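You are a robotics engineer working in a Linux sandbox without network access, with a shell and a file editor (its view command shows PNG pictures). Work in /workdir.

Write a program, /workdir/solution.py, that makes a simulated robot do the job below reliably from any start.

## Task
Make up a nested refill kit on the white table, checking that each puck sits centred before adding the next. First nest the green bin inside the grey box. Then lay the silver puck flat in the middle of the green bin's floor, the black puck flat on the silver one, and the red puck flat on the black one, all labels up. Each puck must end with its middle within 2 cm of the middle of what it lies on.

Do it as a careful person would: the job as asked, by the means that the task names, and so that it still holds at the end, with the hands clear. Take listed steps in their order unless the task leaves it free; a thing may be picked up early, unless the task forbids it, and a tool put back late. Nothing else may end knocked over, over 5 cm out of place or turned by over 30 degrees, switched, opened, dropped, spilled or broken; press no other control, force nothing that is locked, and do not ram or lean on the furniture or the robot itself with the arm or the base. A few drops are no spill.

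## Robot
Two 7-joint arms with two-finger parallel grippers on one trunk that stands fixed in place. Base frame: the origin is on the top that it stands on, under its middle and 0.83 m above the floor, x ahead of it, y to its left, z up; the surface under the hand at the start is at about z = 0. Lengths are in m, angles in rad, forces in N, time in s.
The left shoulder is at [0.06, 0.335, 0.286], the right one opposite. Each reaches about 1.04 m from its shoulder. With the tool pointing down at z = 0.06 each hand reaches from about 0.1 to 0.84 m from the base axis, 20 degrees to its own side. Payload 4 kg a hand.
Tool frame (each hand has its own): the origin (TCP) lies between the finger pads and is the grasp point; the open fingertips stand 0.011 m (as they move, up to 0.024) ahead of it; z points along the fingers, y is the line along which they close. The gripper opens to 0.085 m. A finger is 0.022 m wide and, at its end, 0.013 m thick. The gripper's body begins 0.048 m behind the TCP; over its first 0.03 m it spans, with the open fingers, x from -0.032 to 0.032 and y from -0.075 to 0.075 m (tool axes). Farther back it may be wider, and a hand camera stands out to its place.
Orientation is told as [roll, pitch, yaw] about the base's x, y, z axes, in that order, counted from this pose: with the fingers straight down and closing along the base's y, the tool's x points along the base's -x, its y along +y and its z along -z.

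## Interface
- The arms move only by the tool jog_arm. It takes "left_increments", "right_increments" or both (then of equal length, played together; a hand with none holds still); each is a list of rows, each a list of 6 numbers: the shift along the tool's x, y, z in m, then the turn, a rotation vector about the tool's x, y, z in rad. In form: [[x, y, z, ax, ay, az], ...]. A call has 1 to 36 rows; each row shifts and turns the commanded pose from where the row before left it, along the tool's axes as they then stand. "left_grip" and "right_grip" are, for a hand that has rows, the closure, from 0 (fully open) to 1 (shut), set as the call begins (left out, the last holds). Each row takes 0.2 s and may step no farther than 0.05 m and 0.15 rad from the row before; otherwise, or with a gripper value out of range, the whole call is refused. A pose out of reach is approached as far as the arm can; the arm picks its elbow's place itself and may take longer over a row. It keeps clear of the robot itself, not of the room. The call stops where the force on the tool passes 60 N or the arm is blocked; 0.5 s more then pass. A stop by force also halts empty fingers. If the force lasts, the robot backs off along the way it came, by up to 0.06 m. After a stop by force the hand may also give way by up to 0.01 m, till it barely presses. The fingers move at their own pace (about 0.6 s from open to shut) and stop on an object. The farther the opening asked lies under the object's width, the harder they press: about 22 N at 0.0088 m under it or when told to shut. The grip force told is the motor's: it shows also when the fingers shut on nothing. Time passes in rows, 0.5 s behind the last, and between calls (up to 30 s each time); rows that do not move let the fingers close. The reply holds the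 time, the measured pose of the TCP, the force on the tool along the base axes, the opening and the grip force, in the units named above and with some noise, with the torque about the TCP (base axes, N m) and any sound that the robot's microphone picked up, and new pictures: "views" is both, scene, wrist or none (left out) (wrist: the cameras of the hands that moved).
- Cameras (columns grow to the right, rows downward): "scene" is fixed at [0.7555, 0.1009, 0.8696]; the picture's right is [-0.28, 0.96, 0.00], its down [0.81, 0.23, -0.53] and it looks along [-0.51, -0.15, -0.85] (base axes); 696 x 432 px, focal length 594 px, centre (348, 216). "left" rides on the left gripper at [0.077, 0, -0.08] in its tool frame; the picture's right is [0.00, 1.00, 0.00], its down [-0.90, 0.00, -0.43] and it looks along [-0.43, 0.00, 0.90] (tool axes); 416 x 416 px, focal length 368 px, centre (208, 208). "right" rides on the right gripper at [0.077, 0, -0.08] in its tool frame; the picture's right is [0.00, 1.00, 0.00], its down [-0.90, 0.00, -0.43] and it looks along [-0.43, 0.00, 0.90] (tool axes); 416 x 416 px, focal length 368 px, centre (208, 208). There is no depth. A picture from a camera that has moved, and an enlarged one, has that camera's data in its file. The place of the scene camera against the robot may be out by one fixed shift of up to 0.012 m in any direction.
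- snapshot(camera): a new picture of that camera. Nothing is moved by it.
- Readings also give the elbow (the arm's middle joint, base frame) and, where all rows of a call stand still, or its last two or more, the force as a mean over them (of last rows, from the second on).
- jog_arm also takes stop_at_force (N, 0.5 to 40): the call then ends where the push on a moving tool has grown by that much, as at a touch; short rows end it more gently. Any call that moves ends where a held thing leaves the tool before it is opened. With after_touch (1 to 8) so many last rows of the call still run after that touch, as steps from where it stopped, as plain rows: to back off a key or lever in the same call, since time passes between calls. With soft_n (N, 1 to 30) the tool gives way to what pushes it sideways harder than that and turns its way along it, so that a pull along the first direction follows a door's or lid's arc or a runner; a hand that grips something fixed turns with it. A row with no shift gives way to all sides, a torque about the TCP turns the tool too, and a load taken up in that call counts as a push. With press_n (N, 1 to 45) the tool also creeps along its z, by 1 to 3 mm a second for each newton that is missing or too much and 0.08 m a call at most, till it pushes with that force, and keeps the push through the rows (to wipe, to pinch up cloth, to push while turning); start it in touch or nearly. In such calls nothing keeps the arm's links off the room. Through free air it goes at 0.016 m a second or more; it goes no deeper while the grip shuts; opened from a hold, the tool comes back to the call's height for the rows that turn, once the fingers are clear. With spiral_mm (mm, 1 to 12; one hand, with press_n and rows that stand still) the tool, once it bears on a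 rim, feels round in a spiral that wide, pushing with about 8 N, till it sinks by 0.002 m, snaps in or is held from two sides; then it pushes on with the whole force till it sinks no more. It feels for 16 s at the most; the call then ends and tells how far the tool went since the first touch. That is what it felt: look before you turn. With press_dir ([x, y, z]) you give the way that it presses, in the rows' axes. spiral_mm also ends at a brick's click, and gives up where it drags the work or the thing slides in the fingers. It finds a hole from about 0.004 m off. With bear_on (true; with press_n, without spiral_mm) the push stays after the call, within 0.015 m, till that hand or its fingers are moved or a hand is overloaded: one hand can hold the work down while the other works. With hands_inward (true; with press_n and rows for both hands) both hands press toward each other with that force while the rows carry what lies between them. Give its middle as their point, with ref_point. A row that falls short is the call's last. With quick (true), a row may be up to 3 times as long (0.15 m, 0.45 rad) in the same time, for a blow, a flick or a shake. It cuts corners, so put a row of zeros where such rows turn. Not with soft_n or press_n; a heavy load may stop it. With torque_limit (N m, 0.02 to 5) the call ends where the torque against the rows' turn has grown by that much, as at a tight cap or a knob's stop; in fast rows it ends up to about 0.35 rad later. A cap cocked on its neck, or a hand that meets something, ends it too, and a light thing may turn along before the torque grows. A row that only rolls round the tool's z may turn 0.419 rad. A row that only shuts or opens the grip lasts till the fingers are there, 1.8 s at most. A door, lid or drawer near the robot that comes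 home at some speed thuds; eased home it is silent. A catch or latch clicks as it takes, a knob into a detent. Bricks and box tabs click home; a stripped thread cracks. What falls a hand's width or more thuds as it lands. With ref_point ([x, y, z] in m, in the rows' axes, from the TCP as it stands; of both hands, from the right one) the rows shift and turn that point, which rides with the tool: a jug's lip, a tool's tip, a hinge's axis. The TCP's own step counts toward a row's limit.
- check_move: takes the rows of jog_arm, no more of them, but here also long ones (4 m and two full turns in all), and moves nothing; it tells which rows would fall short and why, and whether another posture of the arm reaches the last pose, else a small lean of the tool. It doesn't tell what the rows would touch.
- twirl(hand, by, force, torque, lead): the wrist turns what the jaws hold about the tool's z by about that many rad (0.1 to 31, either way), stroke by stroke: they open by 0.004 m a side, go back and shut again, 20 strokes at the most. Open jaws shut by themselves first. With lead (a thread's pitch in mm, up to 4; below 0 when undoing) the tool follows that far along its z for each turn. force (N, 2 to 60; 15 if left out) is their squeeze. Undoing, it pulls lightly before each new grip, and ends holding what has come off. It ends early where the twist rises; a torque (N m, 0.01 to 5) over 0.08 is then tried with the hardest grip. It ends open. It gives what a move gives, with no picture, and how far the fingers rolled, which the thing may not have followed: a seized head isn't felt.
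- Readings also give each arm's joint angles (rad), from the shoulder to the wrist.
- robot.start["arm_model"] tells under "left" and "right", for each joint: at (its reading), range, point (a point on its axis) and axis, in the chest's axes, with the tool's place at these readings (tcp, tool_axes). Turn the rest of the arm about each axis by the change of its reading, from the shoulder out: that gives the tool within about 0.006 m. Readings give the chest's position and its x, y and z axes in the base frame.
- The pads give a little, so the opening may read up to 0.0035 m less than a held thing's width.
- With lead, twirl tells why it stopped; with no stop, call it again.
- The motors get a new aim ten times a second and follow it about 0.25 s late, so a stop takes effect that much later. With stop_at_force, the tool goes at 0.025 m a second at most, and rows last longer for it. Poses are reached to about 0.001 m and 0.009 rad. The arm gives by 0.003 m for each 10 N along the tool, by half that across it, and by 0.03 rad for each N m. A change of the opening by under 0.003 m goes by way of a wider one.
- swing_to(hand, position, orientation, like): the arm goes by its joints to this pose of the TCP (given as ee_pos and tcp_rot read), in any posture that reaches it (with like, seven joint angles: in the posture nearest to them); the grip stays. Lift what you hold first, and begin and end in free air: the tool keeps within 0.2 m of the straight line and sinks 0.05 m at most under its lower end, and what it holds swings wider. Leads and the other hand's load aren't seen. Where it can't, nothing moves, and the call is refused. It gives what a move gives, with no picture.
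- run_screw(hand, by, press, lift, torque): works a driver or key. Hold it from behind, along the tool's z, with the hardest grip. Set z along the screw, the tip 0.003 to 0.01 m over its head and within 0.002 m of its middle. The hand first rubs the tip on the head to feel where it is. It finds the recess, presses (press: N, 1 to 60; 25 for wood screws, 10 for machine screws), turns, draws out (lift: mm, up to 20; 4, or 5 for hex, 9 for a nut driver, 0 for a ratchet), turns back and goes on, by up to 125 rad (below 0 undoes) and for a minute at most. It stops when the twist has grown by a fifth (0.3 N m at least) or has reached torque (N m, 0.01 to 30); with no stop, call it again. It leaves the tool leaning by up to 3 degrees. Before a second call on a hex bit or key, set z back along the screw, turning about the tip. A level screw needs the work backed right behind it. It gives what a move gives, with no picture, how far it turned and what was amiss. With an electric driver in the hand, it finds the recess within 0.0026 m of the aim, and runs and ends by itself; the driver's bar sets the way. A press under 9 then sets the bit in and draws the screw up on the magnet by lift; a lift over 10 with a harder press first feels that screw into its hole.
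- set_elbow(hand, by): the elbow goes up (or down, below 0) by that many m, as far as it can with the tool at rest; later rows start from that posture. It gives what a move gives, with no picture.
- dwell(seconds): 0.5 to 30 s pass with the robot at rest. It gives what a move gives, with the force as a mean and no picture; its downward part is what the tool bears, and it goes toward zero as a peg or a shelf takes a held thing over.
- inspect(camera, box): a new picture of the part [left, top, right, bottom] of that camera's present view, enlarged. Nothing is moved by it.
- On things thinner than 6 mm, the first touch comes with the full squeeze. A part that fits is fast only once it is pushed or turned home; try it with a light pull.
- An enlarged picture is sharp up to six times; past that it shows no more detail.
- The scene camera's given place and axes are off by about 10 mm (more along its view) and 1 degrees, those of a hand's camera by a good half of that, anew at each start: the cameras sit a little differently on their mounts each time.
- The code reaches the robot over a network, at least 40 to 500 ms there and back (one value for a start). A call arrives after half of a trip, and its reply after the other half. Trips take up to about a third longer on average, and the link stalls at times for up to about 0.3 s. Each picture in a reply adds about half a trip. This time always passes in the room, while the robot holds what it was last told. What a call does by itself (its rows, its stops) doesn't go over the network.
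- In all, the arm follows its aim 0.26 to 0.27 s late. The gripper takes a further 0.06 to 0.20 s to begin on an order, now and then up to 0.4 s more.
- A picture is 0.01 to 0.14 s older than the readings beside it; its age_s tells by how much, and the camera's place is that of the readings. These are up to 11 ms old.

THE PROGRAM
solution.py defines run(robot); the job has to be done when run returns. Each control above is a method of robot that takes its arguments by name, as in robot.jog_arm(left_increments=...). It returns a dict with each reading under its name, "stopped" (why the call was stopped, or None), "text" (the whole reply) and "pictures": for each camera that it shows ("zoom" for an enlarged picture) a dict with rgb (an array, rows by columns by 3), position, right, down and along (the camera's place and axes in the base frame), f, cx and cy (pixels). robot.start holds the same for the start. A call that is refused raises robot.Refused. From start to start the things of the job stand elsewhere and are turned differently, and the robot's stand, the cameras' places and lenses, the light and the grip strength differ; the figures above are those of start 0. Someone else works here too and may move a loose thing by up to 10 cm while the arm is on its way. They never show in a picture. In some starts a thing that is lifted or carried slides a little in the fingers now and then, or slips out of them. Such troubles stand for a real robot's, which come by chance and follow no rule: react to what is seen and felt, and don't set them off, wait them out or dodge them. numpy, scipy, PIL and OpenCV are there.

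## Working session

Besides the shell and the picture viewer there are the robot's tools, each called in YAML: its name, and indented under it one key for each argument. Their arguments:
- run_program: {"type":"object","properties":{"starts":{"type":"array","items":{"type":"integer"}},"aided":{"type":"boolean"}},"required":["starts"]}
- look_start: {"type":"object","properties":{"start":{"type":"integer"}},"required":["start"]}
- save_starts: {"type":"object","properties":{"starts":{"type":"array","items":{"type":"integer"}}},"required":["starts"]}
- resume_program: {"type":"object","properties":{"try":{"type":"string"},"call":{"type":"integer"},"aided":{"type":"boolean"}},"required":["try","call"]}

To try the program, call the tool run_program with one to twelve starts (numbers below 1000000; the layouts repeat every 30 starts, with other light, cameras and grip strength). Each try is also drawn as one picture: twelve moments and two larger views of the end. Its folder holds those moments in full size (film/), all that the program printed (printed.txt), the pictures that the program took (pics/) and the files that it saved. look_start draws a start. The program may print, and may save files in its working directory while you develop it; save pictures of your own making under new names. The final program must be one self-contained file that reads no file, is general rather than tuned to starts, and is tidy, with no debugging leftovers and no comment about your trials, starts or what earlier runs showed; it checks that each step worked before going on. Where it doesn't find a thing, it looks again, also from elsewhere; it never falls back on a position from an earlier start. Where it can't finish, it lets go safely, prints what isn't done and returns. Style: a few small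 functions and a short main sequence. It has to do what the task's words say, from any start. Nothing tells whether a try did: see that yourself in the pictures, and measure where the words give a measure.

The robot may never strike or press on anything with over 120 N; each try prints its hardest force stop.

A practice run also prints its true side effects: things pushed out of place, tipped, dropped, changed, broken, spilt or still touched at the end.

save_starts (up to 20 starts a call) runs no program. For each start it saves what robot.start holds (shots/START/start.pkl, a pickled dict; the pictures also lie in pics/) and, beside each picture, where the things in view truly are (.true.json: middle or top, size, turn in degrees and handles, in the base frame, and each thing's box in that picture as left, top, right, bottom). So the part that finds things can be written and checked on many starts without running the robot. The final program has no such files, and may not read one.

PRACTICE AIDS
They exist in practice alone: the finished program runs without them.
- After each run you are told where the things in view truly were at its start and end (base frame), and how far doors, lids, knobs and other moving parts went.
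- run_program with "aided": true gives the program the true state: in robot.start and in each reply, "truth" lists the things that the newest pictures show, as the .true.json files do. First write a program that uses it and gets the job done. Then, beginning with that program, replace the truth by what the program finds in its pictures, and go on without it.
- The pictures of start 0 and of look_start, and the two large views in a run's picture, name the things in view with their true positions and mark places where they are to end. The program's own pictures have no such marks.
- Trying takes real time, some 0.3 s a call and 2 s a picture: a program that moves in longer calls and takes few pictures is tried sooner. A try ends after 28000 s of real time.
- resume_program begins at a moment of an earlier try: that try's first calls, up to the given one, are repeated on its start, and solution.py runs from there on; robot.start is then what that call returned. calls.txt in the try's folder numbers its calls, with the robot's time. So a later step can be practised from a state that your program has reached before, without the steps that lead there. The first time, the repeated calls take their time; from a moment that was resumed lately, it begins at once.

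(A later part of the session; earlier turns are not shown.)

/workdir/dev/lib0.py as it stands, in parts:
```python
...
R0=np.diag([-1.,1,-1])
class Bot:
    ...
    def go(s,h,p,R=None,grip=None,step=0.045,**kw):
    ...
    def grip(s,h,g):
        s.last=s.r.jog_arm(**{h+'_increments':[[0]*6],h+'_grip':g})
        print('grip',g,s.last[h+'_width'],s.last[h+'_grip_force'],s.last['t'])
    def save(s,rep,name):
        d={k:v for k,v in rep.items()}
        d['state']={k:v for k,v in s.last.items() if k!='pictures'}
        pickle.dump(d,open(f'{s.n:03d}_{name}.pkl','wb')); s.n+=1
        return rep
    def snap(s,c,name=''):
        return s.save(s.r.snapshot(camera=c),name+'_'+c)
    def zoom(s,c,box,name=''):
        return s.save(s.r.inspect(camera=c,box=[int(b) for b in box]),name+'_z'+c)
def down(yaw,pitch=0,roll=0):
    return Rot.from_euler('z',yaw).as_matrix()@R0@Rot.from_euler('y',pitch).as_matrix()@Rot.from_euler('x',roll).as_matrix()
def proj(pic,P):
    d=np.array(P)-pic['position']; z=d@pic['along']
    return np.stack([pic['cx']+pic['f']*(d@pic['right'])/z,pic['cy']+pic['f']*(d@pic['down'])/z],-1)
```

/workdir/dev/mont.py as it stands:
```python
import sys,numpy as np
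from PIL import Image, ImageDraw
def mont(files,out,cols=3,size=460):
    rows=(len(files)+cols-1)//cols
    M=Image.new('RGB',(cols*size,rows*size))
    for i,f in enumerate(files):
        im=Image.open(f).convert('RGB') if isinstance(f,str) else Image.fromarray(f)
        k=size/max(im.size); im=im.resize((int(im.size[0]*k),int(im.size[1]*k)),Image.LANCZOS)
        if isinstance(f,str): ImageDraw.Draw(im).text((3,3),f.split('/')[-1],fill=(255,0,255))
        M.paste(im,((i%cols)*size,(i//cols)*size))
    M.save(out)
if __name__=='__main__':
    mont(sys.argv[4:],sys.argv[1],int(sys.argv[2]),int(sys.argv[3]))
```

View /workdir/dev/m.png

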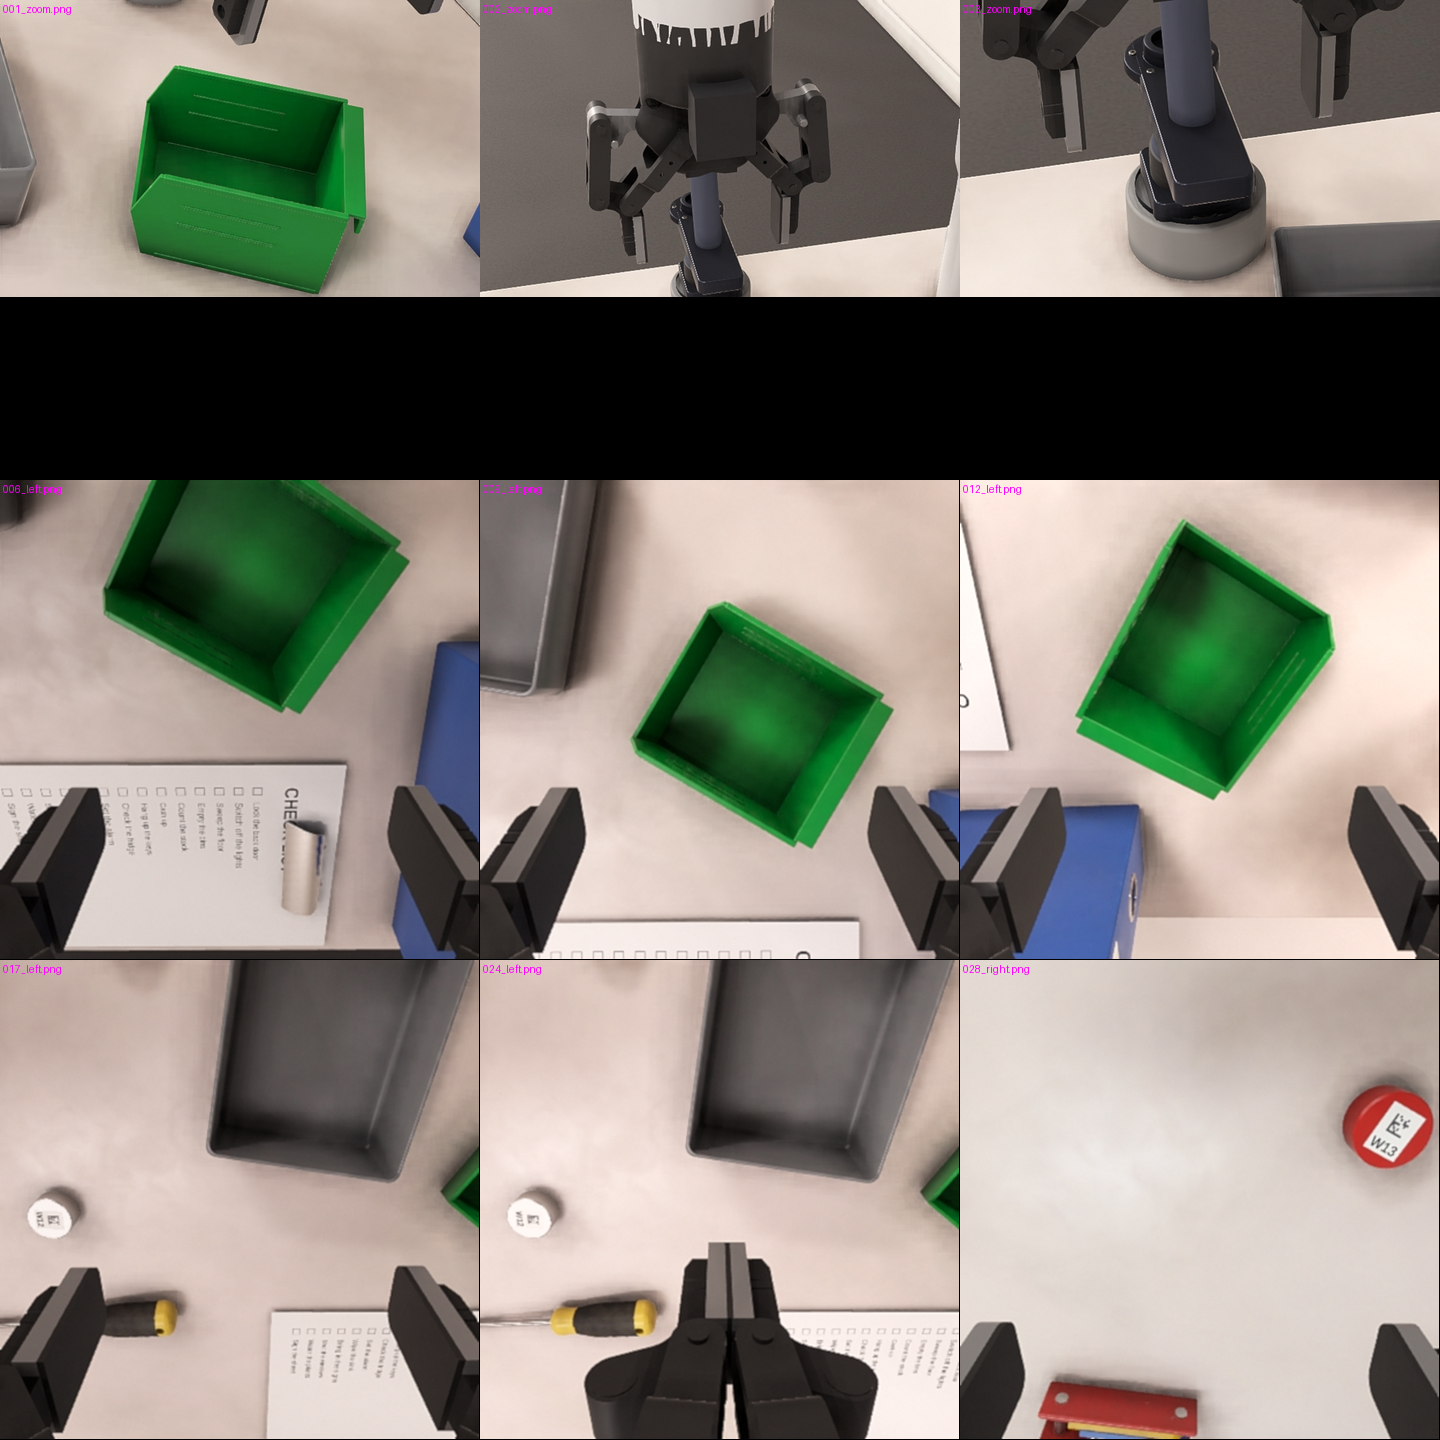

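```bash
cd /workdir; cat > dev/grid.py <<'E'
import sys,numpy as np,cv2
from PIL import Image
def grid(f,box,k,step=20,gamma=1.0):
    im=np.array(Image.open(f).convert('RGB')) if isinstance(f,str) else f
    x0,y0,x1,y1=box
    c=cv2.resize(im[y0:y1,x0:x1],None,fx=k,fy=k,interpolation=cv2.INTER_CUBIC)
    c=(255*(c/255.)**gamma).astype(np.uint8)
    for x in range((x0//step+1)*step,x1,step):
        X=int((x-x0)*k); cv2.putText(c,str(x),(X-12,10),0,0.35,(255,0,255),1)
        for y in range((y0//step+1)*step,y1,step):
            Y=int((y-y0)*k); cv2.drawMarker(c,(X,Y),(255,0,255),0,5,1)
    for y in range((y0//step+1)*step,y1,step):
        cv2.putText(c,str(y),(0,int((y-y0)*k)+4),0,0.35,(255,0,255),1)
    return c
E
python3 - <<'E'
import sys; sys.path.insert(0,'/workdir/dev')
from grid import *
d='/workdir/runs/003_start4/pics/'
a=grid(d+'001_zoom.png',(180,80,540,432),2,gamma=0.6)
b=grid(d+'009_left.png',(120,90,370,330),3,gamma=0.6)
c=grid(d+'012_left.png',(90,25,340,285),3,gamma=0.6)
e=grid(d+'006_left.png',(80,0,360,210),2.5,gamma=0.6)
M=np.zeros((1500,1500,3),np.uint8)
M[:a.shape[0],:a.shape[1]]=a; M[:b.shape[0],750:750+b.shape[1]]=b; M[720:720+c.shape[0],:c.shape[1]]=c; M[730:730+e.shape[0],750:750+e.shape[1]]=e
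Image.fromarray(M).save('/workdir/dev/m.png')
E
```

```text
(no output)
```

View /workdir/dev/m.png

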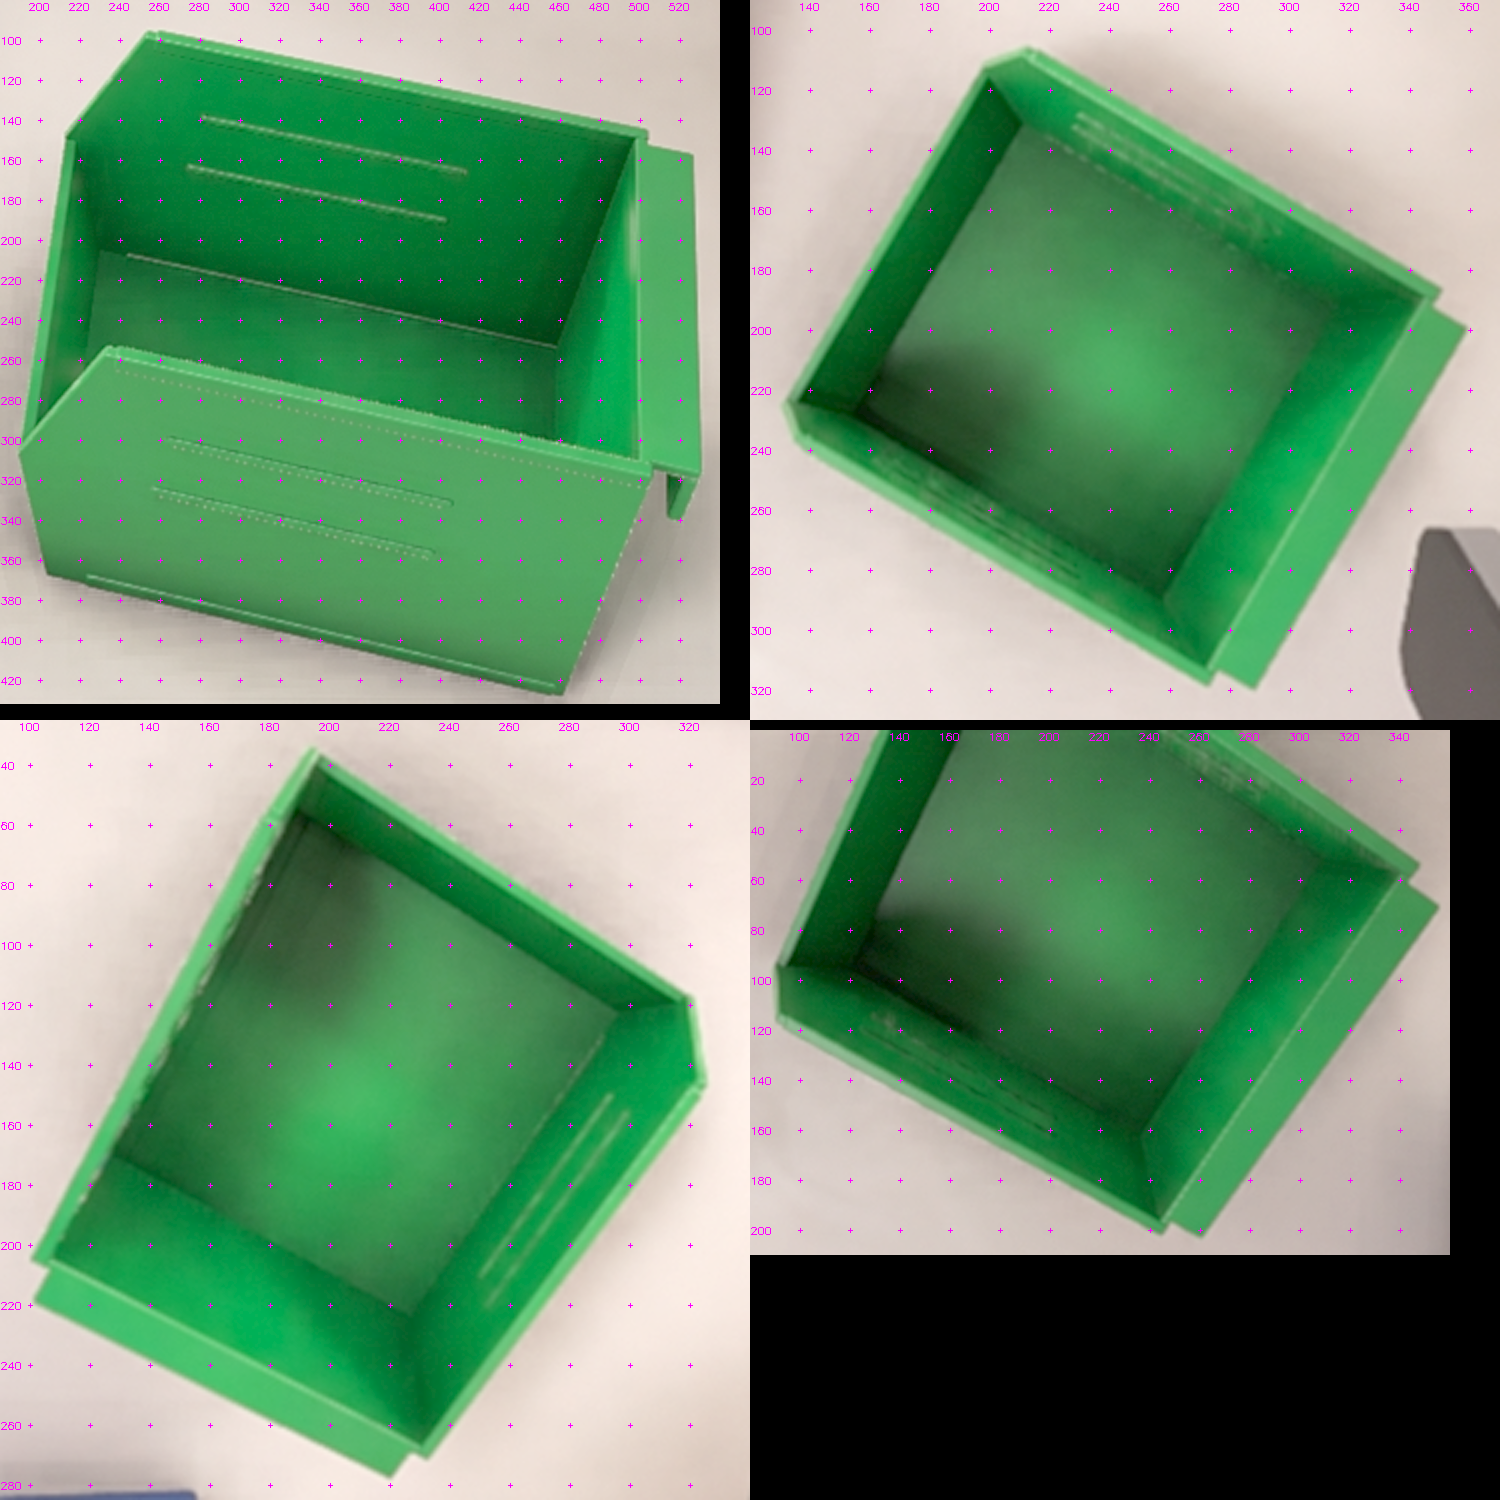

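```bash
cd /workdir; cat > dev/binfit.py <<'E'
import pickle,numpy as np
from scipy.optimize import least_squares
from scipy.spatial.transform import Rotation as Rot
d='/workdir/runs/003_start4/'
def L(f):
    p=pickle.load(open(d+f,'rb'))['pictures']; return list(p.values())[0]
A=L('000_bin_zscene.pkl');B=L('004_bin_left.pkl');C=L('005_bin_left.pkl');E=L('003_bin_left.pkl')
a=lambda X,Y:(180+X/2,80+Y/2); b=lambda X,Y:(120+(X-750)/3,90+Y/3); c=lambda X,Y:(90+X/3,25+(Y-720)/3); e=lambda X,Y:(80+(X-750)/2.5,(Y-730)/2.5)
obs=[(0,'tf',1,a(148,31)),(0,'tr',1,a(648,130)),(0,'n',1,a(66,133)),(0,'tf',-1,a(106,353)),(0,'tr',-1,a(652,472)),(0,'n',-1,a(19,455)),(0,'bf',-1,a(48,574)),(0,'br',-1,a(563,695)),(0,'lip',1,a(693,155)),(0,'lip',-1,a(700,475)),(0,'lipb',-1,a(678,520)),(0,'fr',1,a(557,348)),(0,'ff',1,a(98,250)),
(1,'tf',1,b(1029,46)),(1,'tr',1,b(1442,290)),(1,'n',1,b(984,66)),(1,'lip',1,b(1467,329)),(1,'tf',-1,b(796,441)),(1,'n',-1,b(784,403)),(1,'tr',-1,b(1210,686)),(1,'lip',-1,b(1254,690)),(1,'ff',1,b(1022,123)),(1,'fr',-1,b(1163,598)),(1,'ir',-1,b(1207,668)),(1,'ir',1,b(1424,294)),
(2,'n',-1,c(313,747)),(2,'tf',-1,c(263,820)),(2,'tr',-1,c(31,1258)),(2,'lip',-1,c(34,1299)),(2,'lip',1,c(390,1478)),(2,'tr',1,c(427,1459)),(2,'tf',1,c(707,1085)),(2,'n',1,c(692,997)),(2,'ff',1,c(617,1014)),(2,'fr',1,c(412,1314)),(2,'ir',1,c(424,1443)),
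(3,'n',-1,e(776,965)),(3,'tf',-1,e(778,1019)),(3,'tr',-1,e(1161,1234)),(3,'lip',-1,e(1201,1237)),(3,'lip',1,e(1439,907)),(3,'tr',1,e(1420,866)),(3,'fr',-1,e(1143,1135)),(3,'ir',-1,e(1158,1214)),(3,'ir',1,e(1399,873))]
names=['tf','tr','n','bf','br','lip','lipb','fr','ff','ir']
init=np.array([[-.046,.0515,.072],[.05,.0515,.072],[-.065,.0515,.04],[-.05,.0515,0],[.05,.0515,0],[.065,.046,.069],[.065,.046,.055],[.047,.048,.003],[-.048,.048,.003],[.047,.048,.069]])
Rb=Rot.from_euler('z',59,degrees=True).as_matrix(); cb=np.array([.307,.276,0])
def res(x):
    P=x[:30].reshape(10,3); r=[]
    for k,n,s,uv in obs:
        pic=[A,B,C,E][k]; o=x[30:36] if k==0 else x[36:42]
        M=np.array([pic['right'],pic['down'],pic['along']])
        p=M@(cb+Rb@(P[names.index(n)]*[1,s,1])-pic['position'])
        p=Rot.from_rotvec(o[3:]).apply(p-o[:3])
        r+=list(np.array([pic['cx'],pic['cy']])+pic['f']*p[:2]/p[2]-uv)
    r+=list(((P-init)/0.005).ravel())
    r+=[(P[0,2]-.072)*3e3,(P[1,2]-.072)*3e3,P[3,2]*3e3,P[4,2]*3e3,(P[3,1]-P[4,1])*3e3,(P[5,0]-P[2,0]-.13)*3e3,(P[5,0]+P[2,0])*3e3,(P[7,2]-.003)*3e3,(P[8,2]-.003)*3e3,(P[3,1]-P[2,1])*3e3,(P[5,1]-P[6,1])*3e3]
    r+=list(x[30:33]/.02)+list(x[33:36]/.02)+list(x[36:39]/.01)+list(x[39:42]/.02)
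    return r
s=least_squares(res,np.r_[init.ravel(),np.zeros(12)])
for n,p in zip(names,s.x[:30].reshape(10,3)): print(n,np.round(p*1000,1))
print(np.round(s.x[30:]*1000,1)); print(np.round(s.fun[:2*len(obs)],1))
E
python3 dev/binfit.py
```

```text
tf [-51.2  50.8  72.1]
tr [55.5 51.2 72. ]
n [-64.4  50.4  35.7]
bf [-52.   50.5   0. ]
br [55.4 50.6 -0.1]
lip [65.1 47.1 70.5]
lipb [64.5 47.1 56.1]
fr [52.5 47.8  3.1]
ff [-50.7  48.4   3. ]
ir [53.  48.4 69.7]
[ 14.8 -15.5  10.2  -1.4   9.9  -9.1  -1.5   5.8 -11.   -9.    4.1  -6.4]
[ 1.  -0.   0.  -0.8 -1.1  0.8  1.1  0.3 -0.1  0.7 -1.4 -0.8  0.   0.
  0.  -0.5 -0.1 -0.   0.1 -0.3  0.   0.  -0.1  0.3  0.5  0.2  0.6  0.8
  0.6  0.2 -0.1 -0.7  0.7 -0.1  0.7 -0.2 -0.4 -0.2 -0.   0.2  0.3  0.3
  0.8  0.6  0.4  0.5 -0.7 -0.1  0.1  0.8  0.6 -0.9  2.5 -4.   0.7  0.2
  0.1 -0.4  0.4 -0.6 -0.1 -0.2 -0.7 -0.4  0.6 -1.4  1.1 -1.3 -1.1 -0.7
 -0.7 -0.7 -1.4  1.5  0.2  1.5 -0.   0.8 -0.5  0.6 -1.2  0.4 -1.4  0.7
 -1.3  0.7  0.   2.3 -1.  -0.1]
```

```bash
cd /workdir; cat dev/lib0.py > solution.py; cat >> solution.py <<'E'
def run(robot):
    b=Bot(robot)
    sc=robot.start['pictures']['scene']
    def T(name):
        return [t for t in b.last['truth'] if t['name']==name][0]
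    def zs(P,r,name):
        u=proj(sc,P); b.zoom('scene',[max(0,u[0]-r),max(0,u[1]-r),min(696,u[0]+r),min(432,u[1]+r)],name)
    zs([0,0,0.06],70,'mast')
    zs(T('parts box')['centre'],70,'box')
    b.go('left',[0.3,0.45,0.42],down(0.6))
    b.go('right',[0.42,-0.05,0.3],down(0))
    b.go('right',[0.42,-0.05,0.08],down(-0.25))
    zs([0.42,-0.05,0.17],150,'side')
    b.go('right',[0.42,-0.05,0.2],down(-0.25))
    b.go('right',[0.42,-0.05,0.2],down(-1.5))
    b.go('right',[0.42,-0.05,0.08],down(-1.5))
    zs([0.42,-0.05,0.17],150,'front')
    b.grip('right',0.555)
    zs([0.42,-0.05,0.12],80,'front38')
    b.go('right',[0.42,-0.05,0.3],down(-1.5))
    b.go('right',[0.35,-0.2,0.4],down(-1.5))
    # probe in the bin
    bn=T('parts bin'); c=np.array(bn['centre']); a=np.radians(bn['yaw']); print(bn)
    ex=np.array([np.cos(a),np.sin(a),0])
    yaw=a+np.pi/2
    b.go('left',[0.3,0.33,0.3],down(1.6)); b.go('left',[c[0],c[1],0.2],down(yaw))
    b.snap('left','bin')
    b.grip('left',0.555)
    b.go('left',[c[0],c[1],0.11],down(yaw))
    for z in (0.07,0.055,0.05,0.045,0.04,0.035,0.03):
        b.go('left',[c[0],c[1],z],down(yaw),stop_at_force=5)
        r=robot.snapshot(camera='left'); b.last['truth']=r['truth']; print(z,T('parts bin'))
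    b.go('left',[c[0],c[1],0.2],down(yaw))
E
```

```text
(no output)
```

run_program:
  starts: [26]
  aided: true

```text
start 26: the program ran to its end; ended at 30 s after 34 calls; force stops 0; side effects: none; picture: runs/004_start26/film.png
truly, at the start (base frame, m): parts bin middle [0.267, 0.332, 0.036], turned 82.0 degrees; spare box top [0.202, 0.114, 0.004], turned -92.0 degrees; puck middle [0.262, -0.039, 0.01], turned -142.0 degrees; first green parts bin top [0.267, 0.331, 0.003], turned 82.0 degrees; puck middle [0.051, 0.094, 0.01], turned -89.0 degrees; puck middle [0.203, -0.166, 0.01], turned 71.0 degrees; ring binder middle [0.5, 0.5, 0.159], turned -90.0 degrees; cross screwdriver middle [0.352, -0.15, 0.015], turned -84.0 degrees; parts box middle [0.202, 0.114, 0.03], turned -92.0 degrees; clipboard middle [0.452, 0.2, 0.009], turned 0.0 degrees
truly, at the end (base frame, m): parts bin middle [0.267, 0.332, 0.036], turned 82.0 degrees; spare box top [0.202, 0.114, 0.004], turned -92.0 degrees; puck middle [0.262, -0.039, 0.01], turned -142.0 degrees; first green parts bin top [0.267, 0.331, 0.003], turned 82.0 degrees; puck middle [0.051, 0.094, 0.01], turned -89.0 degrees; puck middle [0.203, -0.166, 0.01], turned 71.0 degrees; ring binder middle [0.5, 0.5, 0.159], turned -90.0 degrees; clipboard middle [0.452, 0.2, 0.009], turned 0.0 degrees; parts box middle [0.202, 0.114, 0.03], turned -92.0 degrees; cross screwdriver middle [0.352, -0.15, 0.015], turned -84.0 degrees
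.0036 0.101 ] 1.407 q [0.86, 1.107, 2.532, 2.037, -0.618, 2.042, -3.068] F [-0.3, 0.5, -0.2] w 0.0852
grip 0.555 0.0375 0.1 21.6
left t 22.4 at [0.2972 0.3361 0.298 ] err [0.0302 0.0041 0.188 ] 1.389 q [0.845, 1.121, 2.543, 2.047, -0.616, 2.049, -3.061] F [0.4, -0.3, 0.6] w 0.0375
left t 23.2 at [0.2958 0.337  0.293 ] err [0.0288 0.005  0.223 ] 1.369 q [0.838, 1.129, 2.545, 2.065, -0.616, 2.044, -3.067] F [-0.3, 0.4, -0.2] w 0.0375
0.07 {'name': 'parts bin', 'centre': [0.267, 0.332, 0.036], 'size': [0.13, 0.103, 0.072], 'yaw': 82.0, 'tilt': 0, 'foot_top_z': [0.0, 0.072]}
left t 24.2 at [0.2954 0.3378 0.2883] err [0.0284 0.0058 0.2333] 1.342 q [0.82, 1.145, 2.55, 2.079, -0.618, 2.051, -3.067] F [1.1, -0.5, 0.5] w 0.0375
0.055 {'name': 'parts bin', 'centre': [0.267, 0.332, 0.036], 'size': [0.13, 0.103, 0.072], 'yaw': 82.0, 'tilt': 0, 'foot_top_z': [0.0, 0.072]}
left t 25.2 at [0.2932 0.3389 0.2825] err [0.0262 0.0069 0.2325] 1.325 q [0.815, 1.155, 2.55, 2.098, -0.616, 2.042, -3.068] F [0.5, 1.1, 0.8] w 0.0375
0.05 {'name': 'parts bin', 'centre': [0.267, 0.332, 0.036], 'size': [0.13, 0.103, 0.072], 'yaw': 82.0, 'tilt': 0, 'foot_top_z': [0.0, 0.072]}
left t 26.1 at [0.2919 0.3393 0.2795] err [0.0249 0.0073 0.2345] 1.307 q [0.803, 1.168, 2.559, 2.107, -0.613, 2.049, -3.061] F [-0.1, -0.3, -0.3] w 0.0375
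0.045 {'name': 'parts bin', 'centre': [0.267, 0.332, 0.036], 'size': [0.13, 0.103, 0.072], 'yaw': 82.0, 'tilt': 0, 'foot_top_z': [0.0, 0.072]}
left t 27.1 at [0.2915 0.34   0.2744] err [0.0245 0.008  0.2344] 1.285 q [0.796, 1.178, 2.562, 2.124, -0.618, 2.044, -3.068] F [-0.2, 0.0, 0.5] w 0.0375
0.04 {'name': 'parts bin', 'centre': [0.267, 0.332, 0.036], 'size': [0.13, 0.103, 0.072], 'yaw': 82.0, 'tilt': 0, 'foot_top_z': [0.0, 0.072]}
left t 28.1 at [0.2895 0.3407 0.27  ] err [0.0225 0.0087 0.235 ] 1.263 q [0.78, 1.192, 2.571, 2.14, -0.613, 2.049, -3.063] F [-0.7, 0.1, -0.7] w 0.0375
0.035 {'name': 'parts bin', 'centre': [0.267, 0.332, 0.036], 'size': [0.13, 0.103, 0.072], 'yaw': 82.0, 'tilt': 0, 'foot_top_z': [0.0, 0.072]}
left t 29.1 at [0.2879 0.341  0.2649] err [0.0209 0.009  0.2349] 1.238 q [0.771, 1.203, 2.573, 2.155, -0.613, 2.046, -3.07] F [-0.2, -0.2, 0.6] w 0.0375
0.03 {'name': 'parts bin', 'centre': [0.267, 0.332, 0.036], 'size': [0.13, 0.103, 0.072], 'yaw': 82.0, 'tilt': 0, 'foot_top_z': [0.0, 0.072]}
left t 30.1 at [0.2872 0.3419 0.2647] err [0.0202 0.0099 0.0647] 1.238 q [0.77, 1.201, 2.571, 2.157, -0.613, 2.042, -3.068] F [0.7, -0.2, 1.0] w 0.0375
```

```bash
cd /workdir; head -14 runs/004_start26/printed.txt | cut -c1-330; cd runs/004_start26/pics; ls *.png; python3 /workdir/dev/mont.py /workdir/dev/m.png 2 696 $(ls *zoom.png)
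```

```text
left t 4.4 at [0.3007 0.4472 0.4189] err [ 0.0007 -0.0028 -0.0011] 0.0 q [1.042, 0.471, 2.234, 1.625, -0.377, 1.803, -2.585] F [0.9, 0.6, 0.2] w 0.0852
right t 5.4 at [ 0.4199 -0.0495  0.301 ] err [-0.0001  0.0005  0.001 ] 0.0028 q [0.665, 0.363, 0.01, 1.428, -0.007, 1.351, 2.489] F [-0.2, 0.0, -0.7] w 0.0852
right t 7.0 at [ 0.4225 -0.0528  0.0779] err [ 0.0025 -0.0028 -0.0021] 0.0067 q [0.7, 0.635, 0.07, 1.791, -0.054, 0.717, 2.29] F [-0.7, 0.4, -0.4] w 0.0852
right t 8.6 at [ 0.4195 -0.0505  0.2015] err [-0.0005 -0.0005  0.0015] 0.0071 q [0.712, 0.443, 0.084, 1.641, -0.047, 1.058, 2.272] F [-0.2, 0.1, 0.0] w 0.0852
right t 11.0 at [ 0.4189 -0.0491  0.1992] err [-0.0011  0.0009 -0.0008] 0.003 q [0.911, 0.459, 0.368, 1.651, -0.187, 1.066, 1.155] F [0.0, 0.1, 0.5] w 0.0852
right t 12.2 at [ 0.4207 -0.0487  0.0824] err [0.0007 0.0013 0.0024] 0.0049 q [0.873, 0.641, 0.321, 1.789, -0.281, 0.757, 1.241] F [-0.6, -1.2, 0.0] w 0.0852
grip 0.555 0.0379 0.1 13.6
right t 15.4 at [ 0.4186 -0.0506  0.2968] err [-0.0014 -0.0006 -0.0032] 0.0055 q [0.925, 0.367, 0.386, 1.457, -0.134, 1.34, 1.108] F [0.3, 0.0, -0.9] w 0.0379
right t 17.0 at [ 0.3518 -0.2025  0.4034] err [ 0.0018 -0.0025  0.0034] 0.0037 q [0.82, -0.002, 0.419, 1.552, -0.003, 1.592, 1.241] F [0.1, 0.6, 0.4] w 0.0379
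{'name': 'parts bin', 'centre': [0.267, 0.332, 0.036], 'size': [0.13, 0.103, 0.072], 'yaw': 82.0, 'tilt': 0, 'foot_top_z': [0.0, 0.072]}
left t 19.2 at [0.3002 0.335  0.3018] err [0.0002 0.005  0.0018] 0.0149 q [0.864, 1.107, 2.532, 2.033, -0.621, 2.044, -3.068] F [0.4, 0.4, -0.4] w 0.0852
left t 20.0 at [0.2983 0.3356 0.301 ] err [0.0313 0.0036 0.101 ] 1.407 q [0.86, 1.107, 2.532, 2.037, -0.618, 2.042, -3.068] F [-0.3, 0.5, -0.2] w 0.0852
grip 0.555 0.0375 0.1 21.6
left t 22.4 at [0.2972 0.3361 0.298 ] err [0.0302 0.0041 0.188 ] 1.389 q [0.845, 1.121, 2.543, 2.047, -0.616, 2.049, -3.061] F [0.4, -0.3, 0.6] w 0.0375
000_left.png
000_right.png
000_scene.png
001_zoom.png
002_zoom.png
007_zoom.png
012_zoom.png
014_zoom.png
020_left.png
025_left.png
027_left.png
029_left.png
031_left.png
033_left.png
036_left.png
038_left.png
```

View /workdir/dev/m.png

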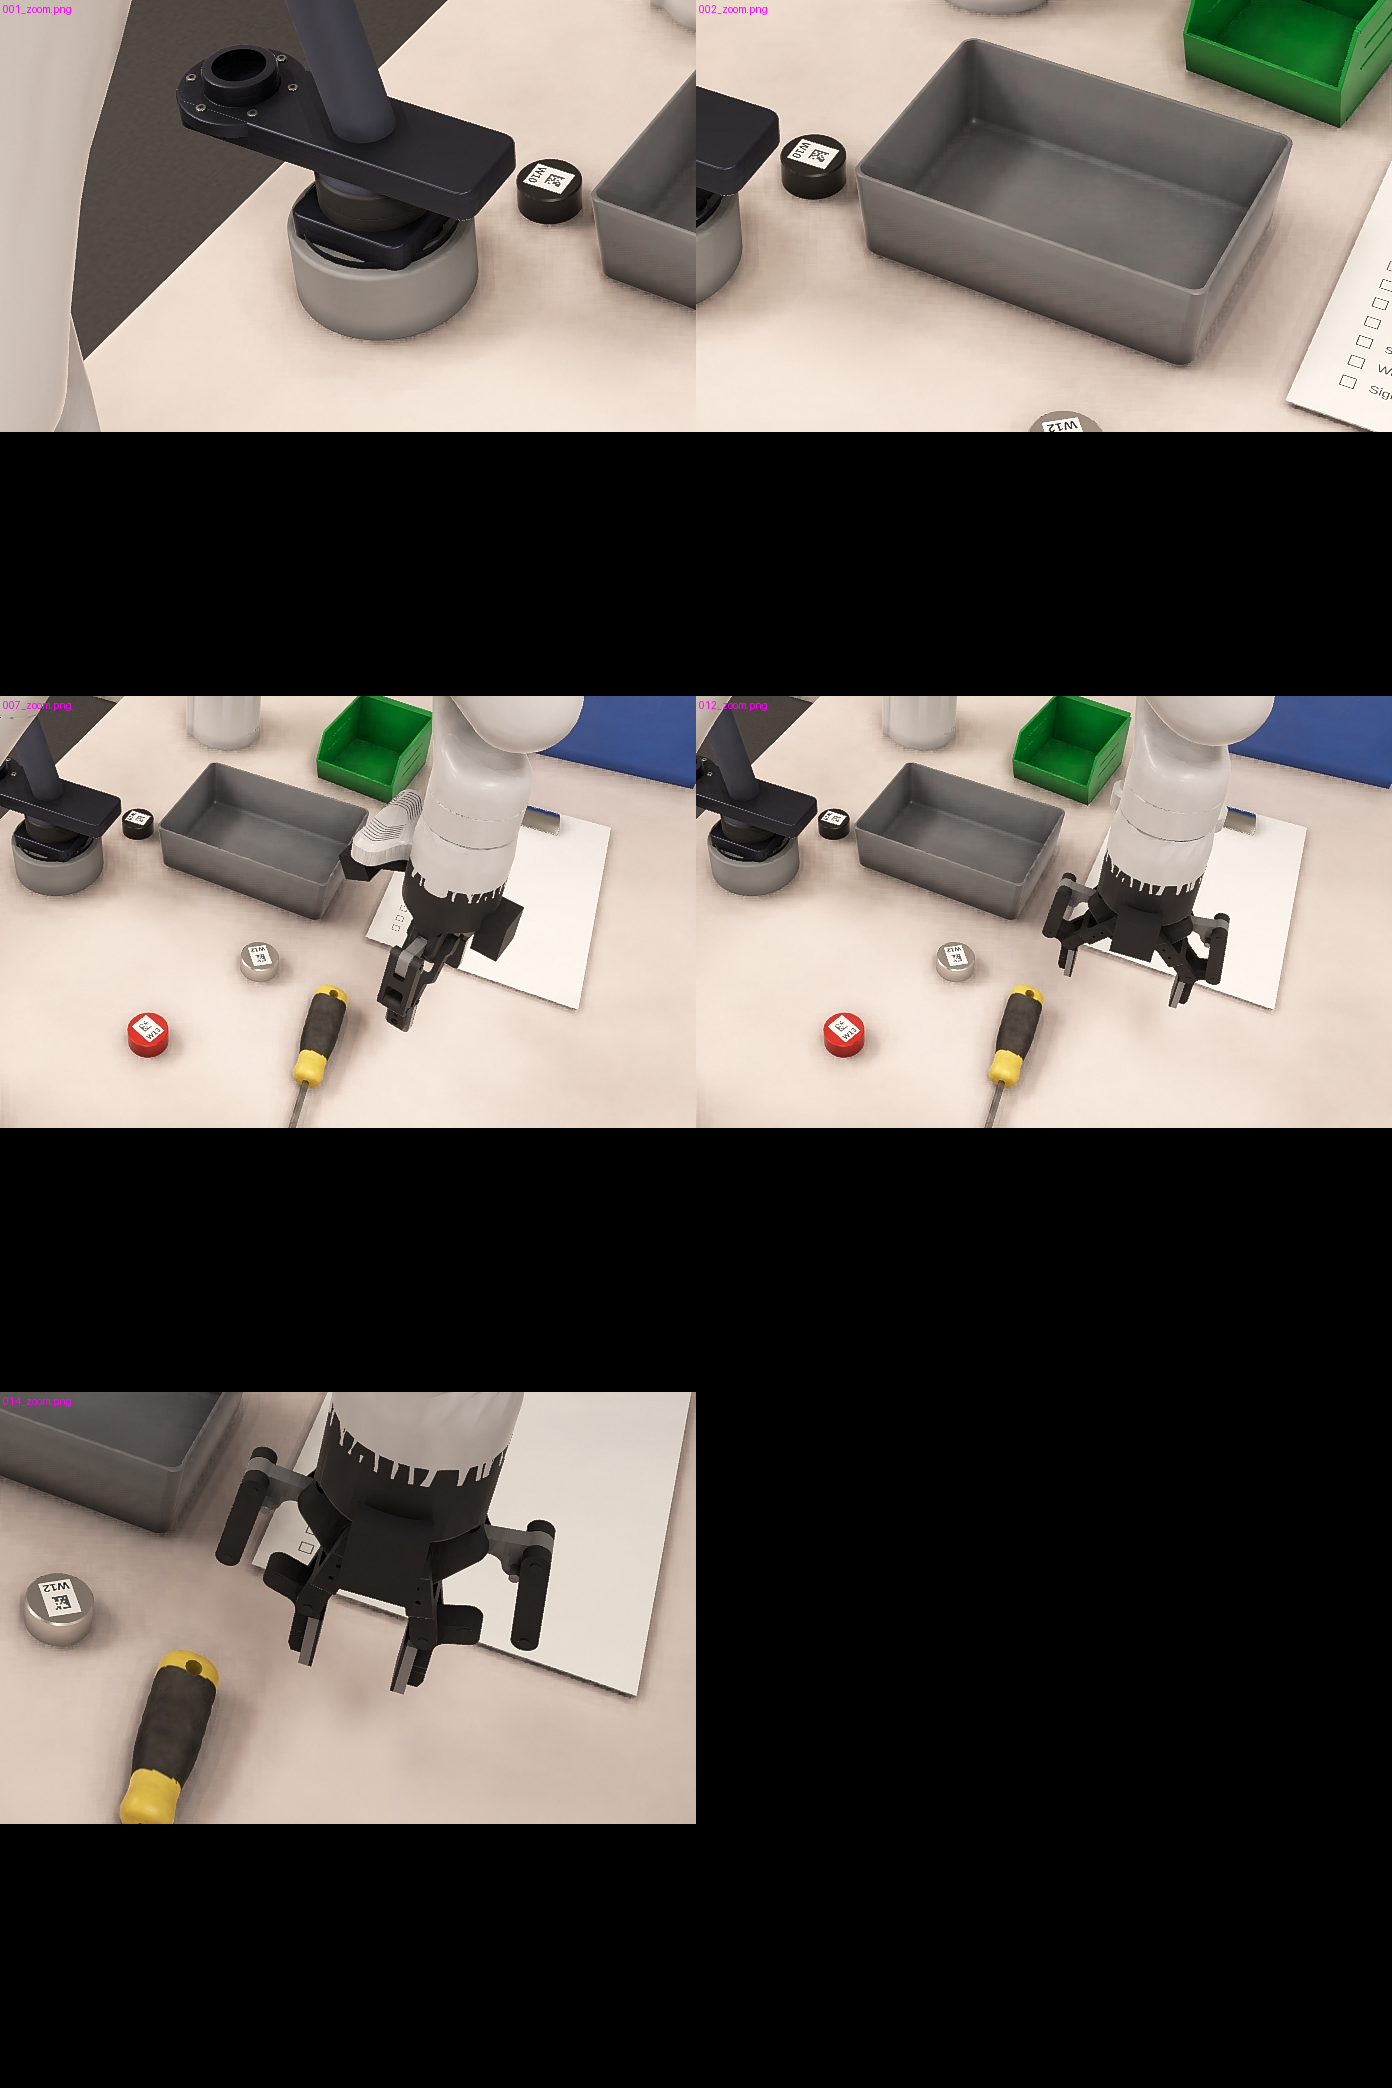

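```bash
cd /workdir; python3 - <<'E'
import pickle,numpy as np
for s in range(30):
    d=pickle.load(open(f'/workdir/shots/{s}/start.pkl','rb'))
    print(s,np.round(d['left_joint angles'],1),np.round(d['right_joint angles'],1),d['left_tcp_rot'][2],d['right_tcp_rot'][2])
E
cat > dev/ortho.py <<'E'
import pickle,numpy as np,cv2,sys
sys.path.insert(0,'/workdir/dev')
from lib0 import *
from PIL import Image
def plane(pic,o,ex,ey,xr,yr,k=3,step=20):
    xs=np.arange(xr[0],xr[1],1/k); ys=np.arange(yr[0],yr[1],1/k)
    X,Y=np.meshgrid(xs,ys); P=np.array(o)+X[...,None]*np.array(ex)/1000+Y[...,None]*np.array(ey)/1000
    uv=(proj(pic,P)-0.5).astype(np.float32)
    im=cv2.remap(pic['rgb'],uv[...,0],uv[...,1],cv2.INTER_CUBIC)
    im=(255*(im/255.)**0.55).astype(np.uint8)
    for x in range(-400,400,step):
        for y in range(-400,800,step):
            cv2.drawMarker(im,(int((x-xr[0])*k),int((y-yr[0])*k)),(255,0,255),0,5,1)
        cv2.putText(im,str(x),(int((x-xr[0])*k)-10,10),0,0.35,(255,0,0),1)
    for y in range(-400,800,step): cv2.putText(im,str(y),(0,int((y-yr[0])*k)+4),0,0.35,(255,0,0),1)
    return im
if __name__=='__main__':
    d='/workdir/runs/004_start26/'
    ims=[]
    for f,ax in (('002_side_zscene.pkl',0),('004_front38_zscene.pkl',1)):
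        r=pickle.load(open(d+f,'rb')); pic=r['pictures']['zoom']; st=r['state']
        p=np.array(st['right_ee_pos']); R=Rot.from_euler('xyz',st['right_tcp_rot']).as_matrix()@R0
        ims.append(plane(pic,p,R[:,ax],R[:,2],(-110,110),(-200,50)))
    Image.fromarray(np.hstack(ims)).save('/workdir/dev/m.png')
E
python3 dev/ortho.py
```

```text
0 [ 0.1  0.4 -0.6  1.5  0.2  1.4  2.5] [-0.1  0.4 -0.8  1.6  0.3  1.3  2.5] 0.0 0.0
1 [-0.5  0.4 -1.2  1.6  0.3  1.4  2.4] [-0.5  0.3 -1.1  1.7  0.3  1.3  2.5] 0.0 0.0
2 [ 2.1 -0.6  1.2  1.6  0.5  1.7  2.3] [ 0.4  0.2 -0.3  1.4  0.1  1.5  2.4] 0.0 0.0
3 [ 0.   0.3  0.6  1.5 -0.1  1.4 -2.6] [ 0.8  0.3  0.   1.3 -0.   1.6  2.4] 0.0 0.0
4 [-0.6  0.4 -1.3  1.7  0.4  1.3  2.3] [ 0.3  0.3 -0.6  1.4  0.1  1.6  2.3] 0.0 0.0
5 [-0.9  0.5 -1.5  1.4  0.5  1.6  2.6] [ 0.4  0.2 -0.3  1.6  0.1  1.4  2.4] 0.0 0.0
6 [-0.4  0.5 -1.   1.5  0.4  1.4  2.5] [-0.2  0.3 -0.8  1.6  0.2  1.3  2.5] 0.0 0.0
7 [ 0.5  0.4 -0.2  1.1  0.1  1.6  2.5] [ 2.1 -0.5  1.3  1.7  0.5  1.6  2.3] 0.0 0.0
8 [-0.   0.4 -0.7  1.6  0.2  1.3  2.5] [-0.4  0.6 -1.1  1.4  0.5  1.4  2.5] 0.0 0.0
9 [-0.8  0.6 -1.6  1.4  0.6  1.7  2.4] [-0.   0.4 -0.7  1.6  0.2  1.3  2.5] 0.0 0.0
10 [-0.2  0.3 -0.8  1.6  0.2  1.4  2.5] [-0.7  0.7 -1.4  1.6  0.6  1.4  2.4] 0.0 -0.002
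11 [-1.2  0.1  0.4  1.7 -0.   1.4 -1.5] [ 0.8  0.4  0.   1.5 -0.   1.3  2.3] 0.0 0.0
12 [-0.2  0.2 -0.6  1.6  0.1  1.4  2.7] [ 0.1  0.4 -0.6  1.4  0.2  1.4  2.4] 0.0 0.0
13 [-0.7  0.5 -1.2  1.6  0.5  1.4  2.6] [ 0.3  0.1 -0.4  1.5  0.1  1.5  2.5] 0.0 0.0
14 [-0.   0.1  0.4  1.7 -0.   1.4 -2.7] [ 0.8  0.4 -0.   1.5  0.   1.3  2.3] 0.0 0.0
15 [ 0.6  0.5  1.2  1.4 -0.5  1.5 -2.6] [ 0.4  0.4 -0.3  1.2  0.1  1.6  2.5] 0.0 0.0
16 [-0.8  0.5 -1.4  1.4  0.5  1.7  2.6] [ 0.2  0.4 -0.5  1.4  0.2  1.4  2.5] 0.0 0.0
17 [ 0.2  0.1 -0.4  1.6  0.   1.5  2.6] [-0.1  0.3 -0.7  1.4  0.2  1.5  2.5] 0.0 0.0
18 [ 0.4  0.5  1.1  1.4 -0.4  1.5 -2.5] [ 0.3  0.4 -0.4  1.3  0.1  1.5  2.5] 0.0 0.0
19 [-0.5  0.5 -1.2  1.4  0.5  1.6  2.5] [ 0.2  0.4 -0.5  1.4  0.2  1.3  2.4] 0.0 0.0
20 [-0.1  0.2 -0.6  1.6  0.1  1.4  2.6] [-0.   0.4 -0.7  1.6  0.2  1.2  2.5] 0.0 0.0
21 [-0.7  0.3 -1.   1.7  0.3  1.3  2.8] [ 0.4  0.4 -0.3  1.2  0.1  1.6  2.5] 0.0 0.0
22 [ 2.2 -0.5  1.3  1.6  0.5  1.6  2.3] [-0.1  0.3 -0.7  1.5  0.2  1.3  2.5] 0.0 0.0
23 [-0.   0.3 -0.7  1.5  0.2  1.4  2.5] [-0.6  0.5 -1.2  1.5  0.4  1.5  2.6] 0.0 0.0
24 [-1.3  0.1  0.3  1.6 -0.   1.5 -1.6] [ 0.8  0.4  0.   1.4 -0.   1.3  2.3] 0.0 0.0
25 [-0.4  0.4 -0.8  1.5  0.3  1.4  2.7] [ 0.2  0.4 -0.5  1.4  0.2  1.3  2.4] 0.0 0.0
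26 [-0.2  0.1  0.5  1.5 -0.   1.5 -2.5] [ 0.8  0.4 -0.   1.3  0.   1.4  2.3] 0.0 0.0
27 [ 0.4  0.2 -0.3  1.5  0.1  1.4  2.4] [-0.2  0.3 -0.8  1.5  0.2  1.5  2.5] 0.0 0.0
28 [-1.2  0.1  0.4  1.5 -0.   1.5 -1.6] [ 0.8  0.4  0.   1.2 -0.   1.6  2.3] 0.0 -0.001
29 [ 2.  -0.6  1.3  1.5  0.6  1.7  2.5] [ 0.8  0.3  0.   1.4 -0.   1.4  2.4] 0.0 0.0
```

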